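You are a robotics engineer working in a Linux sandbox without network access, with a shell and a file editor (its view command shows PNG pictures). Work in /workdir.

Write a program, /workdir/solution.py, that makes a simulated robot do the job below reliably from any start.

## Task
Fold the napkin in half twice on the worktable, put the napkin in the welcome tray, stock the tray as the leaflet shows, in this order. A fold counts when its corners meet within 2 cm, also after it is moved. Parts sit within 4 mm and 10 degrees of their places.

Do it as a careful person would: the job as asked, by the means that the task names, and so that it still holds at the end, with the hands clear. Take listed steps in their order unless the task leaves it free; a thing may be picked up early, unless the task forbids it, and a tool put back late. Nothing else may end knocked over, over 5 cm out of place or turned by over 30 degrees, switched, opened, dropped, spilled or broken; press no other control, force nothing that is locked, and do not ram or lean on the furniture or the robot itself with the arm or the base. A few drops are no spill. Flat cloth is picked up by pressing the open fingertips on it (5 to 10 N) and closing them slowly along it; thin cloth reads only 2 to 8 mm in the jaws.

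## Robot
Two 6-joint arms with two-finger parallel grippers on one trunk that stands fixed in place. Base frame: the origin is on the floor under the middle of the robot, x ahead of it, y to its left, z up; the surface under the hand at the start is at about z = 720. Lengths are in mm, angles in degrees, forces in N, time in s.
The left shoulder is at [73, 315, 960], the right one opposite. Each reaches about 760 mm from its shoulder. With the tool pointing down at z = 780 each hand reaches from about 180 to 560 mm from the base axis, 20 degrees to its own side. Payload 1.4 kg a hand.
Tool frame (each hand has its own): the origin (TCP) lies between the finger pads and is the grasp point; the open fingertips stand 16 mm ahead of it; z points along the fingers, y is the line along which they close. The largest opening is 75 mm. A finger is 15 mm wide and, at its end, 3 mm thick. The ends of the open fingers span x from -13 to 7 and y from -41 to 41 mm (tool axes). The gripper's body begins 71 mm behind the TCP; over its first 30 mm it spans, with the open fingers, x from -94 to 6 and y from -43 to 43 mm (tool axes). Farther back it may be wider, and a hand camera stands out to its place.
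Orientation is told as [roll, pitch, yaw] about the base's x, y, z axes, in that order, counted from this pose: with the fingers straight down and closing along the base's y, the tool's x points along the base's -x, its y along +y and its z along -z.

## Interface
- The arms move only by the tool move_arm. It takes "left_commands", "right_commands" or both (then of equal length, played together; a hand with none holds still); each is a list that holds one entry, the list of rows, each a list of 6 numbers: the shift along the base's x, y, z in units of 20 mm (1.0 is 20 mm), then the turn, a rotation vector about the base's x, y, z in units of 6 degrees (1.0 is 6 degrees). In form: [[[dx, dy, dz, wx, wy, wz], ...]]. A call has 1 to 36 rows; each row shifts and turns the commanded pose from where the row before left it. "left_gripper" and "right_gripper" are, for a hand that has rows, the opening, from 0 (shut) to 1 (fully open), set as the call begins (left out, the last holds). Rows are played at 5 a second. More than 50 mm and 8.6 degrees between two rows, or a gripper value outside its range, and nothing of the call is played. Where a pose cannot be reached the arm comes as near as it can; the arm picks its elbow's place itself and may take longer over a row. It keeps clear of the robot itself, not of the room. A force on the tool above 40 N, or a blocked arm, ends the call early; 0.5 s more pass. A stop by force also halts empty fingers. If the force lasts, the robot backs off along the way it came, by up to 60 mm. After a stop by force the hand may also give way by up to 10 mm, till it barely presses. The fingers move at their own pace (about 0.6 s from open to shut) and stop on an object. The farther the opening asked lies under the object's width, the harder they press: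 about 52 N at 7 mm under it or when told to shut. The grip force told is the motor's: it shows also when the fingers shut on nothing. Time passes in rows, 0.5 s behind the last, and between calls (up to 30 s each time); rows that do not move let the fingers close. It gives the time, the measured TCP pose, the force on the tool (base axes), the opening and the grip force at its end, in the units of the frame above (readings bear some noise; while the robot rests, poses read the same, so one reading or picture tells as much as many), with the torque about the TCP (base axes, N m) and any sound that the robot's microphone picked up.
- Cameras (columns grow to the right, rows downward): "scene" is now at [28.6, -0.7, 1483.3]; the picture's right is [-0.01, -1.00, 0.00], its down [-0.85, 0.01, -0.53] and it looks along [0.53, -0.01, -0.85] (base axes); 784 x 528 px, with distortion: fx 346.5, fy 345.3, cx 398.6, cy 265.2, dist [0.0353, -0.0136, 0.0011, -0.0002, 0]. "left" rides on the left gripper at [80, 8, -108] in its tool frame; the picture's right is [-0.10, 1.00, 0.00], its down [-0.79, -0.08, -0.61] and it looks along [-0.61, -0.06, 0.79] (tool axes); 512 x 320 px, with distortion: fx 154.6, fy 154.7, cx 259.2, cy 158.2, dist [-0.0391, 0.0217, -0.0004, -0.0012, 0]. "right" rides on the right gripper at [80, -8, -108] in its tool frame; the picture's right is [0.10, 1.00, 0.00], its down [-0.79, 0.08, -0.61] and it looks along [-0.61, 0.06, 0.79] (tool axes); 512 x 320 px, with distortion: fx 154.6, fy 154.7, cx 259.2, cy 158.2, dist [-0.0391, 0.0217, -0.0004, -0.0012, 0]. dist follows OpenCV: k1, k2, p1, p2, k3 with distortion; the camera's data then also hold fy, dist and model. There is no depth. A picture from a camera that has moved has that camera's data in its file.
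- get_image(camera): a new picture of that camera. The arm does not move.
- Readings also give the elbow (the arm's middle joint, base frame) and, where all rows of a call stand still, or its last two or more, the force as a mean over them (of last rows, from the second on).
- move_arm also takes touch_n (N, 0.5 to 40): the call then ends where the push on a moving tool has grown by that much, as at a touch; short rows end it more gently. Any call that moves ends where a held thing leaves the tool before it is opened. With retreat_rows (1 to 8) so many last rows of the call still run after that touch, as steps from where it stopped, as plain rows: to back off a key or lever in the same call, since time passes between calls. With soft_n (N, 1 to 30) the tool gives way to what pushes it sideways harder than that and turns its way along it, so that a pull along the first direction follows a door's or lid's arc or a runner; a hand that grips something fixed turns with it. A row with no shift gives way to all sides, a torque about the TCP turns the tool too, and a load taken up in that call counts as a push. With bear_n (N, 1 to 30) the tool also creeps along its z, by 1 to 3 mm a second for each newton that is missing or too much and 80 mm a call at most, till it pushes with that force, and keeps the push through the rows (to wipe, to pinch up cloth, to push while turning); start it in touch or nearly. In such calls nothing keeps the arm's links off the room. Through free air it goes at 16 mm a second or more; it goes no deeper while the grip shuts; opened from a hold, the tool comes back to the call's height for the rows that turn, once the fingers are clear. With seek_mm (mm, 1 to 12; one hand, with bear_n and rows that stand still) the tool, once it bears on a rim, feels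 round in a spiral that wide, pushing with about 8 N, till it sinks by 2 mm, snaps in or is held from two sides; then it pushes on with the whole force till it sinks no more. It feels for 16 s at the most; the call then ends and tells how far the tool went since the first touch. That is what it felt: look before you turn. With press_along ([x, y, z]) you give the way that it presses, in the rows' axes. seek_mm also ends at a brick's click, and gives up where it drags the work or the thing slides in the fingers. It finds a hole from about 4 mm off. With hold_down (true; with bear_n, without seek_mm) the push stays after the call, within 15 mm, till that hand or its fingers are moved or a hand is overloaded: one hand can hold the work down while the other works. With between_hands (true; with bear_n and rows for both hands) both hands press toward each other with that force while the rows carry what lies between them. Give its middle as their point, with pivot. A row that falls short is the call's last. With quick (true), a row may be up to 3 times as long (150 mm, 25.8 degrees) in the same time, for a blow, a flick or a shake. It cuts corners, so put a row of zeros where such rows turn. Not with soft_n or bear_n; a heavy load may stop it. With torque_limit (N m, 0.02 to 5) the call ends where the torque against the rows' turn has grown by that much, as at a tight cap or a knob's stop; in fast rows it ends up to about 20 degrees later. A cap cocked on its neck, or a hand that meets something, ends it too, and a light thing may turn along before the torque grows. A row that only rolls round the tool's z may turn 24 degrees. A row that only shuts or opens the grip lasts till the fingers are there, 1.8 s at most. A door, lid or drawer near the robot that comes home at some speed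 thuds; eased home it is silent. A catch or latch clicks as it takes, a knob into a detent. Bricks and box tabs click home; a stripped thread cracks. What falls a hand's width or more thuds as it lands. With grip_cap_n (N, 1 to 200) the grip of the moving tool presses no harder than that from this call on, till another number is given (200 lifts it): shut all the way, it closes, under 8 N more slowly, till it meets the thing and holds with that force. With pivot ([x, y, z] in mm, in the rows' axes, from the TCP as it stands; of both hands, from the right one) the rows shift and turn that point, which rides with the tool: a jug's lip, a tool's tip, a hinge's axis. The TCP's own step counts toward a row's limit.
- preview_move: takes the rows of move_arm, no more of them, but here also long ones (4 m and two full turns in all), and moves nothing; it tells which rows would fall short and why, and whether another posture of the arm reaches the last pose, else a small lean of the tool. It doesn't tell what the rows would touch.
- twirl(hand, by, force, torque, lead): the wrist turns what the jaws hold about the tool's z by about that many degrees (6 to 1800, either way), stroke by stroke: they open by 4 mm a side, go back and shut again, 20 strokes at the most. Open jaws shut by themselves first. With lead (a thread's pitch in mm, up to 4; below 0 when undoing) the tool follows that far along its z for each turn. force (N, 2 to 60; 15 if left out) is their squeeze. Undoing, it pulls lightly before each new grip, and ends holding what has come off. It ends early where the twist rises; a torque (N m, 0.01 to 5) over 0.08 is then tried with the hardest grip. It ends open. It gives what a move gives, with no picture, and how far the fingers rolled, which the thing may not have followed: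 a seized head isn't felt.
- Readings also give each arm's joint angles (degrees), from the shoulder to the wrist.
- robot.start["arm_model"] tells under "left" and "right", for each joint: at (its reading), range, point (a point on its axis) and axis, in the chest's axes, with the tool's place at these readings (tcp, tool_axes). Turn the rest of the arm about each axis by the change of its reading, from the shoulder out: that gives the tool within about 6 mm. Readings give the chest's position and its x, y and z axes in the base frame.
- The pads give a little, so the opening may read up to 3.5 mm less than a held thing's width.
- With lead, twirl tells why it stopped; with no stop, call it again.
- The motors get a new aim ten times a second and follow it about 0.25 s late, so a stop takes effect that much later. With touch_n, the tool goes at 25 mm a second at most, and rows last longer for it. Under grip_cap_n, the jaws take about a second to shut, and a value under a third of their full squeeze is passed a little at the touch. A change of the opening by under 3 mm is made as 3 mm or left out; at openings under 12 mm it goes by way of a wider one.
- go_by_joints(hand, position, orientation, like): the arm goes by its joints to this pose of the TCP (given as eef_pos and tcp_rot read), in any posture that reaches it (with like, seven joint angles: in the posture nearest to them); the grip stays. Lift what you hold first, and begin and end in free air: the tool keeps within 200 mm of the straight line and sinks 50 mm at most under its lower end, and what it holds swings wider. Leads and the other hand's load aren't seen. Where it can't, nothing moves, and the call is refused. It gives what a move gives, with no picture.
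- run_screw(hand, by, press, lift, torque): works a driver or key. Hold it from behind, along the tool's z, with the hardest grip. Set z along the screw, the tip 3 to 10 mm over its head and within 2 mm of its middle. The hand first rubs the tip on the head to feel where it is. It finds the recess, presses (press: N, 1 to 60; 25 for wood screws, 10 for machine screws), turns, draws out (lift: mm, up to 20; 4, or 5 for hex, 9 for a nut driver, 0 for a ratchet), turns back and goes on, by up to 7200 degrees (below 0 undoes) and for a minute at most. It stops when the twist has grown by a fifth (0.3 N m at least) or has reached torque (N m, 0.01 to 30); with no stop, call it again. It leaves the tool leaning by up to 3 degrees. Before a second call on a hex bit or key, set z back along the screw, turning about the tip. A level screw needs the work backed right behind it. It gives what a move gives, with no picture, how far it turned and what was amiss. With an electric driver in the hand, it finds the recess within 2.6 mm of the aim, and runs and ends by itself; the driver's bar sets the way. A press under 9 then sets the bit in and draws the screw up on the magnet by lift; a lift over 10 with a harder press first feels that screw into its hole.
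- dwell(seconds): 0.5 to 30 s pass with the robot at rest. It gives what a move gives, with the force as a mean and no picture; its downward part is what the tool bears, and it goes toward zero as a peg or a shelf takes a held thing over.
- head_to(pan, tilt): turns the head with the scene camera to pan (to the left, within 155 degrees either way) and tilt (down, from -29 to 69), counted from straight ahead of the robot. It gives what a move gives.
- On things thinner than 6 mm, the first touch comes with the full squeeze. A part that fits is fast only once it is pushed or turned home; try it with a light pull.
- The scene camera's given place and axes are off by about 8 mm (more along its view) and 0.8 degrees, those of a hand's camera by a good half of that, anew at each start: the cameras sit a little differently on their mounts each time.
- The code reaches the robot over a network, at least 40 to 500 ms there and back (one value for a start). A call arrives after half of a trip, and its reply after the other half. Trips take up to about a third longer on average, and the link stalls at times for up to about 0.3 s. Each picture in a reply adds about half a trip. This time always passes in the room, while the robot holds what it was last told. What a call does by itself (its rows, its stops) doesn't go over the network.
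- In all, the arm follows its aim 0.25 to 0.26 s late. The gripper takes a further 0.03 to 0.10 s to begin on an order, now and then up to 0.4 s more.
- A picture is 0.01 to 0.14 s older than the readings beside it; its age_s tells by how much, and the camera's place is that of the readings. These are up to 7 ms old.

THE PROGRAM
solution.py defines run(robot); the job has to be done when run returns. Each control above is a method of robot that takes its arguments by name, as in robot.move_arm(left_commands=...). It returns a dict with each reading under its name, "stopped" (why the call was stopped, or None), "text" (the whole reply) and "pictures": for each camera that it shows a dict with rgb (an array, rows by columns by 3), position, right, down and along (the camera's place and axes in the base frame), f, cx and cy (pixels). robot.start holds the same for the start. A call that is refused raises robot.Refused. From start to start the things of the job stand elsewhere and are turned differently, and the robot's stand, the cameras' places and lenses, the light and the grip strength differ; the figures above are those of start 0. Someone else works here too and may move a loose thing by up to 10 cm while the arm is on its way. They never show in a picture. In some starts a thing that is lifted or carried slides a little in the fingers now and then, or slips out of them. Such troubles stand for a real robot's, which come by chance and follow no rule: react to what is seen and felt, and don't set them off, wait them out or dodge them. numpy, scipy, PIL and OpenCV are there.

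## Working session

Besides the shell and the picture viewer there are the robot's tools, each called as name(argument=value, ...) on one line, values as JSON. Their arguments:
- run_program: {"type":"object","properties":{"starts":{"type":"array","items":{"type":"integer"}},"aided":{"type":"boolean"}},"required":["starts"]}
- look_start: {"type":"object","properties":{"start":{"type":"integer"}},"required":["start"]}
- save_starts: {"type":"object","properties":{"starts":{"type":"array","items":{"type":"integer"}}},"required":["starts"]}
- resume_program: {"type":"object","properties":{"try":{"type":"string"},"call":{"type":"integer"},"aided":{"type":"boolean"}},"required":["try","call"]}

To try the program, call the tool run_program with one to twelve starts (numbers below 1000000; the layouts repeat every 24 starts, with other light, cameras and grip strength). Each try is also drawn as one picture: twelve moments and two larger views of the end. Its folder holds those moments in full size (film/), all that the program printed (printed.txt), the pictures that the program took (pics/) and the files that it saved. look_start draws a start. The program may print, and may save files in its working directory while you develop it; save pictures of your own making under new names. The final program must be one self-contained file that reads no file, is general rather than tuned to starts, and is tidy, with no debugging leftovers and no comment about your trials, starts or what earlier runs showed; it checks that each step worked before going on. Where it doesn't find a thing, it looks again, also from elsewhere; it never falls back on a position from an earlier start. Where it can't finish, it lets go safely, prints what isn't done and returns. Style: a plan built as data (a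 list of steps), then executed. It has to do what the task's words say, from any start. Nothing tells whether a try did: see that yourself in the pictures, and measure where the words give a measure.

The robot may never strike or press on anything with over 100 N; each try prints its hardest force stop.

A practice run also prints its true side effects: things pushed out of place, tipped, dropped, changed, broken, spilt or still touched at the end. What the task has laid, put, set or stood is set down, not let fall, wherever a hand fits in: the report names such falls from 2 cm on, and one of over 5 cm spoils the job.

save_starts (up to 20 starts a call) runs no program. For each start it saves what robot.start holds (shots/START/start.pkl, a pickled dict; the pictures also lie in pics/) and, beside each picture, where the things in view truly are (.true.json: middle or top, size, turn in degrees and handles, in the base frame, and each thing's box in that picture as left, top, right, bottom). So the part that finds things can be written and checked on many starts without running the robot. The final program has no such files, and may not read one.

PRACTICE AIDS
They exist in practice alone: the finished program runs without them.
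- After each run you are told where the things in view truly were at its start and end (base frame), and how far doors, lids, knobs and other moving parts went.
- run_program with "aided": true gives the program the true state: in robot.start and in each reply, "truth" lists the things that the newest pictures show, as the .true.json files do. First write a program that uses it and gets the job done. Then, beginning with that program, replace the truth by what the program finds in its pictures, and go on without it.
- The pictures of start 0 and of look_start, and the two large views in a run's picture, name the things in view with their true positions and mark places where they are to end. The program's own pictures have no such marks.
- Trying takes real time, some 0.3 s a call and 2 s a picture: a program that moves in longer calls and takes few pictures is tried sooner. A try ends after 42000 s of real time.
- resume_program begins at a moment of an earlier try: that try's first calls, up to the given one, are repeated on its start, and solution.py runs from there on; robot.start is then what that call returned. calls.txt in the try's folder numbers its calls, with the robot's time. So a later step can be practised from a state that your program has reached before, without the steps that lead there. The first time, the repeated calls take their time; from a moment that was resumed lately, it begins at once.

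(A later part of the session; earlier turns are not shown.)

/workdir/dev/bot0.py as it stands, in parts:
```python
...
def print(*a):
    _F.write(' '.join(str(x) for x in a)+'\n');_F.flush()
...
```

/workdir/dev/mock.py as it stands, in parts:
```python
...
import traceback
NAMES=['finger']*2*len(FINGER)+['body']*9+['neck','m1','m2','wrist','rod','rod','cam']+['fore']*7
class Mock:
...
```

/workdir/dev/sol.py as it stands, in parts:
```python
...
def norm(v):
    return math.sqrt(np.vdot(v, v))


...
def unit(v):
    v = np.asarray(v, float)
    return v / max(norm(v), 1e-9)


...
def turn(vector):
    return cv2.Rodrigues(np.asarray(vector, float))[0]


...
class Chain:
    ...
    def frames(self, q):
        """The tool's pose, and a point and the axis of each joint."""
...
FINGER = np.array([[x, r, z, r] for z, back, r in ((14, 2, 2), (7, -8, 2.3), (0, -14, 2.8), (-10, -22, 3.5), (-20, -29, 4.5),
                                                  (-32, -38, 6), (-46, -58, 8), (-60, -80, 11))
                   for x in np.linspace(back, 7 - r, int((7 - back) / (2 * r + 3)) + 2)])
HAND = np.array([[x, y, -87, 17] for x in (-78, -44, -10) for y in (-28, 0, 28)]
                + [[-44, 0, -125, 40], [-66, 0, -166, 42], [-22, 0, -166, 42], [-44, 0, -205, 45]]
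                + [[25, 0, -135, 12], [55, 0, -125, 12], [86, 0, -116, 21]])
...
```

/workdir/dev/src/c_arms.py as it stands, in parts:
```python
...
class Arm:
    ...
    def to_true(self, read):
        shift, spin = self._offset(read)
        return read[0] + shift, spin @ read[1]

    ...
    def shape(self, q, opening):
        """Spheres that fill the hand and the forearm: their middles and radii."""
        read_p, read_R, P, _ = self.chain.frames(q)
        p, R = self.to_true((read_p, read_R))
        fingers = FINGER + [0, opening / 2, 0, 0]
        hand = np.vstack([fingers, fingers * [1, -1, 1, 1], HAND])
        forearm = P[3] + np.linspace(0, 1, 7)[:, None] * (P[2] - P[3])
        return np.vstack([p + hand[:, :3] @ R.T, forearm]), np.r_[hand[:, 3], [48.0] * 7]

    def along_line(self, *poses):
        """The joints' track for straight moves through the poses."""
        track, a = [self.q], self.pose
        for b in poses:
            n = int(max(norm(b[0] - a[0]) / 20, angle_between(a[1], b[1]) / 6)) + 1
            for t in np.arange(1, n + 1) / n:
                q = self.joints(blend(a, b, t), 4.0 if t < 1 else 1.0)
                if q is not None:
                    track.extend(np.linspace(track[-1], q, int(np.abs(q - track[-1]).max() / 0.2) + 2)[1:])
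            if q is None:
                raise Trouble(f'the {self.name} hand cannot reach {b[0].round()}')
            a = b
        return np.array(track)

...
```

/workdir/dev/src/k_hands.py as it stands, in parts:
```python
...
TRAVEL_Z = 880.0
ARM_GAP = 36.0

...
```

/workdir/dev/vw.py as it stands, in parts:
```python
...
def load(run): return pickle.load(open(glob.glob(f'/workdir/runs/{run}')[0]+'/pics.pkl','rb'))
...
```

```bash
cd /workdir/dev; cat > t64.py <<'EOF'
from mock import *
data=[d for d in pickle.load(open('aa.pkl','rb')) if d[1]!='travel']
def shape(ch,q,op,p):
    at,R,P,A=ch.frames(q); f=FINGER+[0,op/2,0,0]; hand=np.vstack([f,f*[1,-1,1,1],HAND])
    out=unit(P[4]-P[5]); bend=P[3]+turn(np.radians(13.8)*A[2])@(P[2]-P[3])*0.73
    fore=np.vstack([P[3]+np.linspace(0,1,5)[:,None]*(bend-P[3]),(bend+P[2])/2,P[2]])
    C=np.vstack([at+hand[:,:3]@R.T,fore,P[4]+p[0]*out,P[4]+p[1]*out,(P[3]+P[4])/2]); r=np.r_[hand[:,3],p[3],[p[4]]*3,[p[5]]*3,p[2],p[2],p[6]]
    return C,r
NM=NAMES[:-7]+['f3','f','f','f','bend','elb','elb','mot0','mot1','l4']
def ev(p,show=False):
    G={}
    for n,why,k,op,q,ch in data:
        A,B=[shape(c,x,op,p) for c,x in zip(ch,q)]; D=np.linalg.norm(A[0][:,None]-B[0][None],axis=-1)-A[1][:,None]-B[1][None]; i,j=np.unravel_index(D.argmin(),D.shape)
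        G.setdefault(why,[]).append((round(D.min()),NM[i],NM[j],k))
    for w,g in G.items(): print(w,len(g),np.percentile([x[0] for x in g],[0,10,50,90,100]),sorted(g)[-8:] if show else '')
    from collections import Counter
    g=G['arm near the other arm']; 
    for key in sorted({tuple(sorted(x[1:3])) for x in g}): print('   ',key,sorted(x[0] for x in g if tuple(sorted(x[1:3]))==key))
ev([0,30,36,45,40,50,36],True)
c=data[0][5][0]; q=data[0][4][0]*0; at,R,P,A=c.frames(q); print(P[3]+turn(np.radians(13.8)*A[2])@(P[2]-P[3])*0.73,P[2],P[3])
EOF
python t64.py
```

```text
forearm on the other arm 5 [-13.   -8.6   1.    3.4   5. ] [(-13, 'mot1', 'm2', 17), (-2, 'mot1', 'mot1', 16), (1, 'mot1', 'm2', 18), (1, 'mot1', 'mot1', 15), (5, 'mot1', 'mot1', 16)]
hand on the other arm 148 [-31.  -27.3 -19.   -7.   14. ] [(-4, 'finger', 'body', 21), (-4, 'finger', 'finger', 19), (-4, 'finger', 'finger', 19), (-4, 'finger', 'finger', 19), (-3, 'body', 'finger', 19), (-2, 'body', 'finger', 21), (1, 'finger', 'finger', 19), (14, 'body', 'finger', 16)]
arm near the other arm 96 [-31.  -19.   -5.5   8.   13. ] [(9, 'mot1', 'mot1', 10), (9, 'mot1', 'mot1', 14), (9, 'wrist', 'mot1', 18), (10, 'mot1', 'mot1', 4), (10, 'mot1', 'mot1', 10), (10, 'mot1', 'mot1', 11), (13, 'mot1', 'mot1', 6), (13, 'mot1', 'mot1', 11)]
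free 40 [-38.  -31.1 -25.  -16.8  -8. ] [(-19, 'body', 'body', 26), (-19, 'body', 'body', 26), (-18, 'body', 'body', 30), (-17, 'finger', 'finger', 24), (-15, 'finger', 'finger', 24), (-13, 'body', 'body', 26), (-12, 'finger', 'finger', 26), (-8, 'body', 'finger', 30)]
    ('body', 'body') [7]
    ('body', 'finger') [-21, -17, -13, -11, -10, -10, -7, -5, 0, 0, 0, 1]
    ('body', 'mot1') [7]
    ('body', 'neck') [-15]
    ('cam', 'finger') [-7]
    ('cam', 'm2') [-17]
    ('finger', 'finger') [-2]
    ('m1', 'mot1') [-26, -25, -23, -22, -21, -19, -19, -17, -16, -16, -16, -16, -12, -10, -10, -9, -8, -6, -4, -1, 0, 7]
    ('m2', 'mot1') [-31, -26, -16, -5, -2, -2]
    ('mot0', 'mot1') [-5, -3]
    ('mot1', 'mot1') [-11, -10, -9, -8, -7, -5, -5, -2, 0, 0, 0, 1, 2, 2, 2, 4, 4, 4, 5, 5, 6, 7, 9, 9, 9, 9, 10, 10, 10, 13, 13]
    ('mot1', 'neck') [-12]
    ('mot1', 'wrist') [-21, -19, -17, -17, -13, -12, -9, -9, -7, -7, -6, -5, -4, -2, 4, 9]
[  19.8  300.  1284.9] [  80.  300. 1224.] [  20.  300. 1469.]
```

```bash
cd /workdir/dev; python - <<'EOF'
import re
s=open('src/c_arms.py').read()
old=s[s.index("        read_p, read_R, P, _ = self.chain.frames(q)\n        p, R = self.to_true"):s.index("    def along_line")]
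new='''        read_p, read_R, P, A = self.chain.frames(q)
        p, R = self.to_true((read_p, read_R))
        fingers = FINGER + [0, opening / 2, 0, 0]
        hand = np.vstack([fingers, fingers * [1, -1, 1, 1], HAND])
        bend = P[3] + 0.73 * turn(0.24 * A[2]) @ (P[2] - P[3])
        links = [*np.linspace(P[3], bend, 5), (bend + P[2]) / 2, P[2], P[4], P[4] + 30 * unit(P[4] - P[5])]
        return np.vstack([p + hand[:, :3] @ R.T, links]), np.r_[hand[:, 3], 45, 40, 40, 40, 50, 50, 50, 36, 36]

'''
s=s.replace(old,new); open('src/c_arms.py','w').write(s)
s=open('src/k_hands.py').read().replace('ARM_GAP = 36.0','ARM_GAP = 24.0'); open('src/k_hands.py','w').write(s)
s=open('mock.py').read().replace("['fore']*7","['fore']*7+['mot']*2"); open('mock.py','w').write(s)
EOF
cat t31.py; cat t48.py | head -30
```

```text
from mock import *
import time,types,os
np.set_printoptions(precision=0,suppress=True,linewidth=200)
P.update(eval(os.environ.get('P','{}')))
def rect(c,way,long,wide):
    n=np.cross(Z,way); C=[c-way*long/2-n*wide/2,c+way*long/2-n*wide/2,c+way*long/2+n*wide/2,c-way*long/2+n*wide/2]
    O=np.concatenate([np.linspace(a,b,int(norm(a-b)/2),endpoint=False) for a,b in zip(C,C[1:]+C[:1])]); cl=Cloth(O,np.ones(len(O),complex),None,O,np.ones(len(O))); cl.on_border=lambda p,a:p; return cl
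def free(w):
    Pt=w.table.points; t=hs.ttray(); S=hs.tsolids()+[Solid(t.centre,t.axes,np.r_[TRAY_HALF,20])]; w.free=np.min([x.distance(Pt+z*Z) for x in S for z in (2,10)],axis=0)>3
def job(n):
    w,m=worker(NapkinWork,n); L=[]
    _l=w.lay
    def lay(l,*a): L.append(l); _l(l,*a)
    w.lay=lay; N=[]; sol.HOOK=lambda t,a=None: t=='note' and N.append(a)
    _s=w.swivels
    def sw(*c):
        for x in _s(*c): L.append(x); yield x
    w.swivels=sw
    w.overview=lambda:types.SimpleNamespace(p=np.array([28,0,1483.]))
    sol.find_cloth=lambda *a: rect(at_height(L[-1].slope[-1]-180*X,720),X,80,144)
    free(w)
    w.park(); c=w.free_places()[0]; o=f'{n} near {w.table.low[0]:.0f} c {c[:2]}'; cl=rect(c,heading(3*(-1)**n),288,288); w.grips=[c+140*X]
    tray=hs.ttray()
    for k,f in enumerate((w.fold_once,w.swivel,w.fold_again,lambda cl:w.put_in_tray(cl,tray))):
        t=time.time(); m.reset()
        try:
            f(cl); t1=time.time()-t; R=hs.ypl(w.right.pose[1]); w.park(); l=L[-1]
            if k in(0,2):
                end=at_height(l.slope[-1],720)-(k==2)*76*X; way=X; cl=rect(end-72*way,way,144,288/(k/2+1))
                if k==2: w.grips=[end]
                o+=f' | {[(a.name[0],int(p.yaw),int(p.lean)) for a,p in l.pinches.items()]} r{l.rolls[1]} {(end-72*way)[:2]} {t1:.0f}s '
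            elif k==1:
                a,b=l.values(); sp=a[-1].yaw-a[0].yaw; c=(a[-1].point+b[-1].point)/2; cl=rect(c,heading(sp),144,288); o+=f' | sw {sp:.0f} l{a[0].lean},{b[0].lean} {c[:2]} {t1:.0f}s '
            else: o+=f' | {N[-1][1:]} {t1:.0f}s'
            o+=m.report()[:-5] if m.gap<20 or m.room<3 or m.short else ''
        except Trouble as e: o+=f' TROUBLE {e} {time.time()-t:.0f}s'; break
    return o.replace(', ',' ').replace("'",'')
from multiprocessing import Pool
if __name__=='__main__': print('\n'.join(Pool(2).map(job,[int(a) for a in sys.argv[1:]],1)))
from t31 import *
def job(n):
    o=f'{n}'
    for inset,roll,held in((45,0,1),(55,-20,-1),(32,-20,1)):
        w,m=worker(NapkinWork,n); P.update(inset=inset,roll=roll); free(w); w.park(); c=w.free_places()[0]; cl=rect(c,heading(3*(-1)**n),280,280)
        w.grips=[c+held*140*X+s*110*Y for s in(1,-1)]; L=[]; _l=w.lay; w.lay=lambda l:(L.append(l),_l(l)); t=time.time()
        try: w.spread_once(cl); o+=f' | {[(p.point[:2].round().tolist(),round(p.yaw),p.lean,p.opening) for p in L[-1].pinches.values()]} {time.time()-t:.0f}s '+(m.report() if m.gap<20 or m.room<3 or m.short else '')
        except Trouble as e: o+=f' | TROUBLE {e}'
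    return o.replace(', ',' ').replace('.0','')
if __name__=='__main__': print('\n'.join(Pool(2).map(job,[int(a) for a in sys.argv[1:]],1)))
```

```bash
cd /workdir/runs; for r in 06[1-5]_start288*; do echo == $r; grep -h "VARIANT\|SEE\|HANG\|PLAN\|lifted\|NAP" $r/log.txt | cut -c1-230 | tail -9; done
```

```text
== 061_start288
[16 242s 297r] SEE swivel area 0.5 sides [288. 141. 291. 144.] true 0.5 [294, 290, 3, 8, 295, 289] [4. 3. 2. 1.]
[16 242s 297r] PLAN [(array([304., 125., 720.]), -99, 45, 46), (array([289.,  34., 720.]), 81, 40, 46)]
[27 266s 354r]    lifted l open 1.7 sq 52.1 off [-3.5  1.6 28.6] F [ 2.5 -0.9 -2.1] r open 1.9 sq 52.3 off [ 0.9  4.9 27.2] F [ 0.5  0.8 -2.7]
[31 274s 399r] NAP  1057.0 0.06 [[226, -82, 1057], [225, -89, 763], [222, -85, 756], [229, -67, 1042]]
[31 274s 399r] HANG 2 [294, 287, 9, 21, 301, 280] [[226.0, -82.0, 1057.0], [225.0, -89.0, 763.0], [222.0, -85.0, 756.0], [229.0, -67.0, 1042.0]]
[33 282s 444r] NAP  851.0 0.38 [[514, -79, 851], [313, -88, 721], [302, -81, 721], [517, -65, 835]]
[37 290s 485r] NAP  760.0 0.26 [[328, -61, 760], [318, -89, 721], [307, -84, 721], [330, -47, 744]]
[42 304s 511r] NAP  739.0 0.26 [[305, -64, 737], [318, -89, 721], [307, -84, 721], [308, -54, 726]]
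[42 304s 512r] SEE fold2 area 0.27 sides [151. 150. 147. 152.] true 0.26 [32, 30, 12, 15, 26, 37] [17.  1.  1.  6.]
== 062_start288
[0 0s 78r] VARIANT dict(pkl='061_start288/swivel_16.pkl',gap=22.,close=1,pat=1,carry=0,P=dict(ins_open=48,ins_closed=14),**{'from':2})
[2 243s 80r] NAP  731.0 0.5 [[272, 3, 724], [562, -44, 723], [563, -47, 722], [278, 7, 721]]
[2 243s 81r] SEE spread area 0.5 sides [288. 142. 292. 144.] true 0.5 [294, 290, 3, 8, 295, 289] [4. 3. 2. 1.]
[2 243s 81r] PLAN [(array([304., 127., 720.]), -99, 40, 46), (array([291.,  46., 720.]), 81, 40, 46)]
[13 266s 133r] NAP  743.0 0.47 [[281, 25, 733], [550, -47, 723], [553, -50, 722], [281, 35, 722]]
[14 269s 145r]    lifted l open 0.5 sq 51.9 off [-2.2 -2.  29. ] F [ 1.9 -1.2 -1.7] r open 2.2 sq 52.2 off [-2.1  7.1 35.4] F [ 1.7  3.2 -3.1]
[15 269s 147r] NAP  772.0 0.47 [[269, 19, 760], [532, -46, 723], [535, -50, 722], [267, 28, 755]]
[15 269s 147r]  TOOL lifted [273, 281, 5, 10, 277, 277] l nib [302. 125. 749.] ypl [-100.   41.    1.] op 0.5  r nib [289.  53. 755.] ypl [82. 42.  0.] op 2.2 0:[ 24.  16. -27.] 3:[ 21.  19. -18.]
== 063_start288
[0 0s 0r] VARIANT dict(pkl='061_start288/swivel_16.pkl',close=1,carry=0,P=dict(m=2,leans=(20,46)),**{'from':2})
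[2 243s 3r] NAP  731.0 0.5 [[272, 3, 724], [562, -44, 723], [563, -47, 722], [278, 7, 721]]
[2 243s 3r] SEE spread area 0.5 sides [288. 142. 292. 145.] true 0.5 [294, 290, 3, 8, 295, 289] [4. 3. 2. 1.]
[2 243s 3r] PLAN [(array([441., 101., 720.]), -100, 40, 72), (array([422.,  -6., 720.]), 80, 40, 72)]
[11 270s 98r]    lifted l open 2.6 sq 52.2 off [-3.6 -2.1 27.4] F [ 3.7 -2.1 -3.3] r open 2.9 sq 51.8 off [ 4.5  2.9 31.4] F [-1.   1.  -2.9]
[17 278s 134r] NAP  928.0 0.08 [[213, -80, 781], [248, -70, 790], [234, -74, 779], [219, -81, 785]]
[17 278s 134r] HANG 2 [37, 18, 18, 7, 22, 31] [[213.0, -80.0, 781.0], [248.0, -70.0, 790.0], [234.0, -74.0, 779.0], [219.0, -81.0, 785.0]]
[23 297s 174r] NAP  756.0 0.25 [[352, -91, 724], [366, -81, 720], [353, -84, 721], [356, -86, 721]]
[23 297s 174r] SEE fold2 area 0.26 sides [155. 145. 139. 153.] true 0.25 [18, 4, 13, 7, 8, 11] [4. 0. 1. 1.]
== 064_start288
[0 0s 1r] VARIANT dict(pkl='061_start288/swivel_16.pkl',close=1,carry=0,P=dict(m=4,ff=10,fc=10),**{'from':2})
[2 243s 2r] NAP  731.0 0.5 [[272, 3, 724], [562, -44, 723], [563, -47, 722], [278, 7, 721]]
[2 243s 3r] SEE spread area 0.5 sides [288. 142. 292. 145.] true 0.5 [294, 290, 3, 8, 295, 289] [4. 3. 2. 1.]
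[2 243s 3r] PLAN [(array([444., 115., 720.]), -10, 10, 40), (array([420., -18., 720.]), -10, 0, 40)]
== 065_start288
[0 0s 1r] VARIANT dict(pkl='061_start288/swivel_16.pkl',close=1,carry=0,P=dict(m=1,leans=(10,41)),**{'from':2})
[2 243s 2r] NAP  731.0 0.5 [[272, 3, 724], [562, -44, 723], [563, -47, 722], [278, 7, 721]]
[2 243s 3r] SEE spread area 0.5 sides [288. 142. 292. 145.] true 0.5 [294, 290, 3, 8, 295, 289] [4. 3. 2. 1.]
[2 243s 3r] PLAN [(array([432.,  48., 720.]), 80, 10, 72)]
[11 270s 55r]    lifted r open 2.7 sq 52.4 off [-2.1 -0.2 18.2] F [ 5.2  7.2 -2.6]
[15 276s 76r] NAP  922.0 0.08 [[204, -97, 792], [256, -93, 783], [254, -92, 785], [210, -85, 784]]
[15 276s 76r] HANG 2 [53, 45, 3, 16, 51, 47] [[204.0, -97.0, 792.0], [256.0, -93.0, 783.0], [254.0, -92.0, 785.0], [210.0, -85.0, 784.0]]
[21 294s 120r] NAP  750.0 0.26 [[340, -63, 727], [359, -85, 721], [359, -91, 721], [346, -60, 722]]
[21 294s 121r] SEE fold2 area 0.26 sides [146. 143. 140. 160.] true 0.26 [30, 34, 6, 8, 34, 28] [7. 1. 1. 2.]
```

```bash
cd /workdir/dev; cat t57.py; cat t49.py; for r in ../runs/060_*; do echo -n "${r##*start}: "; grep -h "SEE\|PLAN\|TROUBLE" $r/log.txt | python -c "
import sys,re
o=''
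for l in sys.stdin:
    if 'SEE' in l:
        m=re.search(r'SEE (\w+) area ([\d.]+)',l); o+=(' '+(m.group(1)[0]+m.group(1)[-1] if m.group(1)!='spread' else '')+m.group(2)[1:]) if m else ' tray'
    elif 'PLAN' in l: o+=' <'+''.join({'50.0':'c','46':'h','44':'R'}.get(x,'o') for x in re.findall(r', ([\d.]+)\)',l))+'>'
    else: o+=' T'
print(o)"; done
```

```text
from vw import *
ims=[]; S=240
for r in sys.argv[1:]:
  for p in load(r):
    v=p['view']; t=tr(p,'napkin')
    if p['tag']=='lifted':
        u=v.project(nib_of(p['pose'])); W=150
    elif p['tag']=='hang':
        u=v.project(np.mean(t['own_corners'],0)+[0,0,60]); W=150; u[0]-=25
    elif p.get('about')=='packet':
        u=v.project(np.mean(t['own_corners'],0)); W=120
    elif p.get('what') in('fold2','pat'):
        ims.append(cv2.resize(top(p,np.array(t['centre']),110,.6),(S,S))); continue
    else: continue
    im=cv2.resize(cv2.getRectSubPix(v.rgb,(W,W),(float(u[0]),float(u[1]))),(S,S),interpolation=cv2.INTER_CUBIC)
    if t:
      for k,w in enumerate((v.project(np.array(t['own_corners']))-u)*S/W+S/2): cv2.circle(im,tuple(w.astype(int)),2,(0,0,255),-1); cv2.putText(im,str(k),tuple(w.astype(int)+3),0,.4,(0,0,255),1)
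    ims.append(im)
sheet(ims,6)
from vw import *
ims=[]
for r in sys.argv[1:]:
  L=load(r)
  for i,p in enumerate(L):
    if p.get('what')!='fold2': continue
    f1=[q for q in L[:i] if q.get('what')=='fold1'][-1]; f0=[q for q in L[:i] if q.get('what')=='spread'][-1]
    row=[]
    for q,H in ((f0,175),(f1,175),(p,110)):
        c=np.array(tr(q,'napkin')['centre']); im=top(q,c,H,H/110,label=r[-3:]); row.append(im[:220,:220])
    cu=[q for q in L[i:i+4] if q.get('about')=='packet']
    for q in cu[:2]:
        oc=np.array(tr(q,'napkin')['own_corners']); v=q['view']; u=v.project(oc.mean(0)); im=cv2.resize(cv2.getRectSubPix(v.rgb,(110,110),(float(u[0]),float(u[1]))),(220,220),interpolation=cv2.INTER_CUBIC)
        for k,w in enumerate((v.project(oc)-u)*2+110): cv2.circle(im,tuple(w.astype(int)),2,(0,0,255),-1); cv2.putText(im,str(k),tuple(w.astype(int)+3),0,.4,(0,0,255),1)
        row.append(im)
    while len(row)<5: row.append(np.zeros((220,220,3),np.uint8))
    ims+=row
sheet(ims,5)
480:  .2 <cc> .37 <cc> .71 <hh> .69 <hh> T .69 <hh> T .69 <c> .56 <cc> T .52 <cc> .71 <hh> .93 <RR> f1.5 <o> sl.49 <oo> f2.31
489:  .2 <cc> .53 <cc> .6 <cc> .86 <hh> .9 <hh> .88 <cc> T .79 <hh> .84 <hh> .78 <hh> T .78 <hh> .91 <cc> .9 <cc> .82 <hh> .87 <hh> .87
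503:  .2 <cc> .64 <hh> .91 <RR> f1.54 <o> sl.53 T .53 <cc> .54 <cc> T .51 <cc> T .51 <c> .52 <cc> .68 <hh> T .68 <cc> .8 <hh> T .64 <hh> .77 <hh> .8 <hh> .79 <hh> T .79 <hh> .94 <RR> f1.5 <o> sl.46 T
507:  .2 <cc> .58 <cc> .73 <hh> T .61 <cc> .85 <hh> .9 <hh> .94 <RR> f1.49 <o> sl.48 T .48 <cc> .47 <cc> .4 <cc> .35 <c> .42 <cc> T .48
514:  .2 <cc> .6 <cc> .95 <RR> f1.5 <o> sl.5 T .5 <cc> .47 <cc> .48 <cc> T .49 <c> .42 <cc> T .44 <cc> .74 <hh> .86 <hh> .88 <RR> f1.5 <o> sl.5 <oo> f2.47
525:  .2 <cc> .6 <cc> .92 <RR> f1.5 <o> sl.5 T .5 <cc> .31 <cc> .3 <cc> .59 <cc> .81 <hh> .63 <hh> .45 <cc> .47 <c> .43 <cc> .57
532:  .2 <cc> .53 <cc> .87 T .88 <RR> f1.49 <o> sl.47 <o> f2.26 <o> T .25 <cc> .3 <cc> T .25 <cc> .42 <cc> .5 <cc> .66 <hh> .83 <cc> .95 T .95 T .95 T .95 T .95 T .95 T .95 T .95 T .95 T .95 T .95 T .95 T .95 T .95 T .95 T .95 T .95 T .95 T .95 T .95 T .95 T .95 T .95 T .95 T .95 T .95 T .95 T .95 T .95 T .95 T .95 T .95 T .95 T .95 T .95 T .95 T .95 T .95 T .95 T .95 T .95 T .95 T .95 T .95 T .95 T .95 T .95 T .95 T .95 T .95 T .95 T .95 T .95 T .95 T .95 T .95 T .95 T .95 T .95 T .95 T .95 T .95 T .95 T .95 T .95 T .95 T .95 T .95 T .95 T .95 T .95 T .95 T .95 T .95 T .95 T .95 T .95 T .95 T .95 T .95 T .95 T .95 T .95 T .95 T .95 T .95 T .95 T .95 T .95 T
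536:  .2 <cc> .63 <hh> .71 <cc> .93 T .93 T .93 T .93 T .93 T .93 T .93 T .93 T .93 T .93 T .93 T .93 T .93 T .93 T .93 T .93 T .93 T .93 T .93 T .93 T .93 T .93 T .93 T .93 T .93 T .93 T .93 T .93 T .93 T .93 T .93 T .93 T .93 T .93 T .93 T .93 T .93 T .93 T .93 T .93 T .93 T .93 T .93 T .93 T .93 T .93 T .93 T .93 T .93 T .93 T .93 T .93 T .93 T .93 T .93 T .93 T .93 T .93 T .93 T .93 T .93 T .93 T .93 T .93 T .93 T .93 T .93 T .93 T .93 T .93 T .93 T .93 T .93 T .93 T .93 T .93 T .93 T .93 T .93 T .93 T .93 T .93 T .93 T .93 T .93 T .93 T .93 T .93 T .93 T .93 T .93 T .93 T .93 T .93 T .93 T .93 T .93 T .93 T .93 T .93 T .93 T .93 T .93 T .93 T .93 T .93 T .93 T .93 T .93 T .93 T .93 T .93 T .93 T .93 T .93 T .93 T .93 T .93 T .93 T .93 T .93 T .93 T .93 T .93 T .93 T .93 T .93 T .93 T .93 T .93 T .93 T .93 T .93 T .93 T .93 T .93 T .93 T .93 T .93 T .93 T .93 T .93 T .93 T .93 T .93 T .93 T .93 T .93 T .93 T .93 T .93 T .93 T .93 T .93 T .93 T .93 T .93 T .93 T .93 T .93 T .93 T .93 T .93 T .93 T .93 T .93 T .93 T .93 T .93 T .93 T .93 T .93 T .93 T .93 T .93 T .93 T .93 T .94 T .93 T .93 T .93 T .93 T .93 T .93 T .93 T .93 T .93 T .93 T .93 T .93 T .93 T .93 T .93 T .93 T .93 T .93 T .93 T .93 T .93 T .93 T .93 T .93 T .93 T .93 T .93 T .93 T .93 T .93 T .93 T .93 T .93 T .93 T .93 T .93 T .93 T .93 T .94 T .93 T .93 T .93 T .93 T .93 T .93 T .93 T .93 T .93 T .93 T .93 T .93 T .93 T .93 T .93 T .93 T .93 T .93 T .93 T .93 T .93 T .93 T .93 T .93 T .93 T .93 T .93 T .94 T .93 T .93 T .93 T .93 T .93 T .93 T .93 T .93 T .93 T .93 T .93 T .93 T .93 T .93 T .93 T .93 T .94 T .93 T .93 T .93 T .93 T .93 T .93 T .93 T .93 T .93 T .93 T .93 T .93 T .93 T .93 T .93 T .93 T .93 T .93 T .93 T .93 T .93 T .93 T .94 T .93 T .93 T .93 T .93 T .94 T .93 T .93 T .93 T .93 T .93 T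 .93 T .93 T .93 T .93 T .93 T .93 T .93 T .93 T .93 T .93 T .93 T .93 T .93 T .93 T .93 T .93 T .93 T .93 T .93 T .93 T .93 T .93 T .93 T .93 T .93 T .93 T .93 T .93 T .93 T .93 T .93 T .93 T .93 T .93 T .93 T .93 T .93 T .93 T .93 T .93 T .93 T .93 T .93 T .93 T .93 T .93 T .93 T .93 T .93 T .93 T .93 T .94 T .93 T .93 T .93 T .93 T .93 T .93 T .93 T .93 T .93 T .93 T .93 T .93 T .93 T .93 T .93 T .93 T .93 T .93 T .93 T .93 T .93 T .93 T .93 T .93 T .93 T .93 T .93 T .93 T .93 T .93 T .93 T .93 T .93 T .93 T .93 T .93 T .93 T .93 T .93 T .93 T .93 T .93 T .93 T .93 T .93 T .93 T .93 T .93 T .93 T .93 T .93 T .93 T .93 T .93 T .93 T .93 T .93 T .93 T .93 T .93 T .93 T .93 T .93 T .93 T .93 T .93 T .93 T .93 T .93 T .93 T .93 T .93 T .93 T .93 T .93 T .93 T .93 T .93 T .93 T .93 T .94 T .93 T .93 T .93 T .93 T .93 T .93 T .93 T .93 T .94 T .93 T .93 T .93 T .93 T .93 T .93 T .93 T .93 T .93 T .93 T .93 T .94 T .93 T .93 T .93 T .93 T .93 T .93 T .93 T .94 T .93 T .93 T .93 T .93 T .93 T .93 T .93 T .93 T .93 T .93 T .93 T .93 T .93 T .93 T .93 T .93 T .93 T .93 T .93 T .93 T .93 T .93 T .93 T .93 T .93 T .93 T .93 T .93 T .93 T .93 T .93 T .93 T .93 T .93 T .93 T .93 T .93 T .93 T .93 T .93 T .93 T .93 T .93 T .93 T .93 T .93 T .93 T .93 T .93 T .93 T .93 T .93 T .93 T .93 T .93 T .93 T .93 T .93 T .93 T .93 T .93 T .93 T .93 T .93 T .93 T .93 T .93 T .93 T .93 T .93 T .93 T .93 T .93 T .93 T .93 T .93 T .93 T .93 T .93 T .93 T .93 T .93 T .93 T .93 T .93 T .93 T .93 T .93 T .93 T .93 T .93 T .93 T .93 T .93 T .93 T .93 T .93 T .93 T .93 T .93 T .93 T .93 T .93 T
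546:  .2 <cc> .55 <cc> T .56 <cc> T .55 <cc> .76 <cc> .96 <RR> f1.49 <o> sl.5 <o> f2.26 <o> .52 <cc> .58 <cc> .82 <hh> .92 <RR> f1.5 <o> sl.5 <o> f2.21
554:  .19 <c> .42 <cc> .36 <cc> .46 <cc> .57 <cc> T .57 <cc> .76 <hh> T .76 <hh> .82 <hh> .8 <hh> T .8 <cc> T .8 <hh> .93 <RR> f1.5 <o> sl.49 <hh> f2.3
557:  .2 <cc> .57 <cc> .78 <hh> .97 <RR> f1.49 <o> sl.49 T .49 <cc> .47 <cc> .46 <cc> .47 <c> .48 <cc> .69 <cc> .91 <RR> f1.49 <o> sl.48 T .48 <cc> .49
567:  .2 <cc> .54 <cc> .76 <hh> .85 <hh> .84 <hh> .84 <hh> .86 <cc> .9 <hh> .77 <hh> .58 <cc> T .58 <cc> .7 <c> .3 <cc> .74 <hh> .93 <RR> f1.51 <o> sl.47 T
```

```bash
cd /workdir/dev; cat t51.py; S=190 C=8 python t51.py 060_start489 060_start567 060_start554 | tail -3 | cut -c1-200
```

```text
from vw import *
import os
ims=[]; S=int(os.environ.get('S',260))
for r in sys.argv[1:]:
  for p in load(r):
    if p['tag']=='hang':
        oc=np.array(tr(p,'napkin')['own_corners']); v=p['view']; u=v.project(oc.mean(0)+[0,0,60]); W=170
        im=cv2.resize(cv2.getRectSubPix(v.rgb,(W,W),(float(u[0]),float(u[1]))),(S,S),interpolation=cv2.INTER_CUBIC)
        for k,w in enumerate((v.project(oc)-u)*S/W+S/2): cv2.circle(im,tuple(w.astype(int)),2,(0,0,255),-1); cv2.putText(im,str(k),tuple(w.astype(int)+3),0,.4,(0,0,255),1)
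        if os.environ.get('HANG'): ims.append(im)
    elif p.get('what') and p['what'] not in os.environ.get('SKIP','').split(','):
        c=np.array(tr(p,'napkin')['centre']); H=180; im=top(p,c,H,1.0,label=f"{r[-3:]} {p['what']}")
        for pose in p.get('poses',[]):
            n=nib_of(pose); f=lambda k:(int(c[1]+H-k[1]),int(c[0]+H-k[0])); cv2.line(im,f(n-25*pose[1][:,1]),f(n+25*pose[1][:,1]),(0,255,0),2)
        ims.append(cv2.resize(im,(S,S),interpolation=cv2.INTER_AREA))
sheet(ims,int(os.environ.get('C',4)))
```

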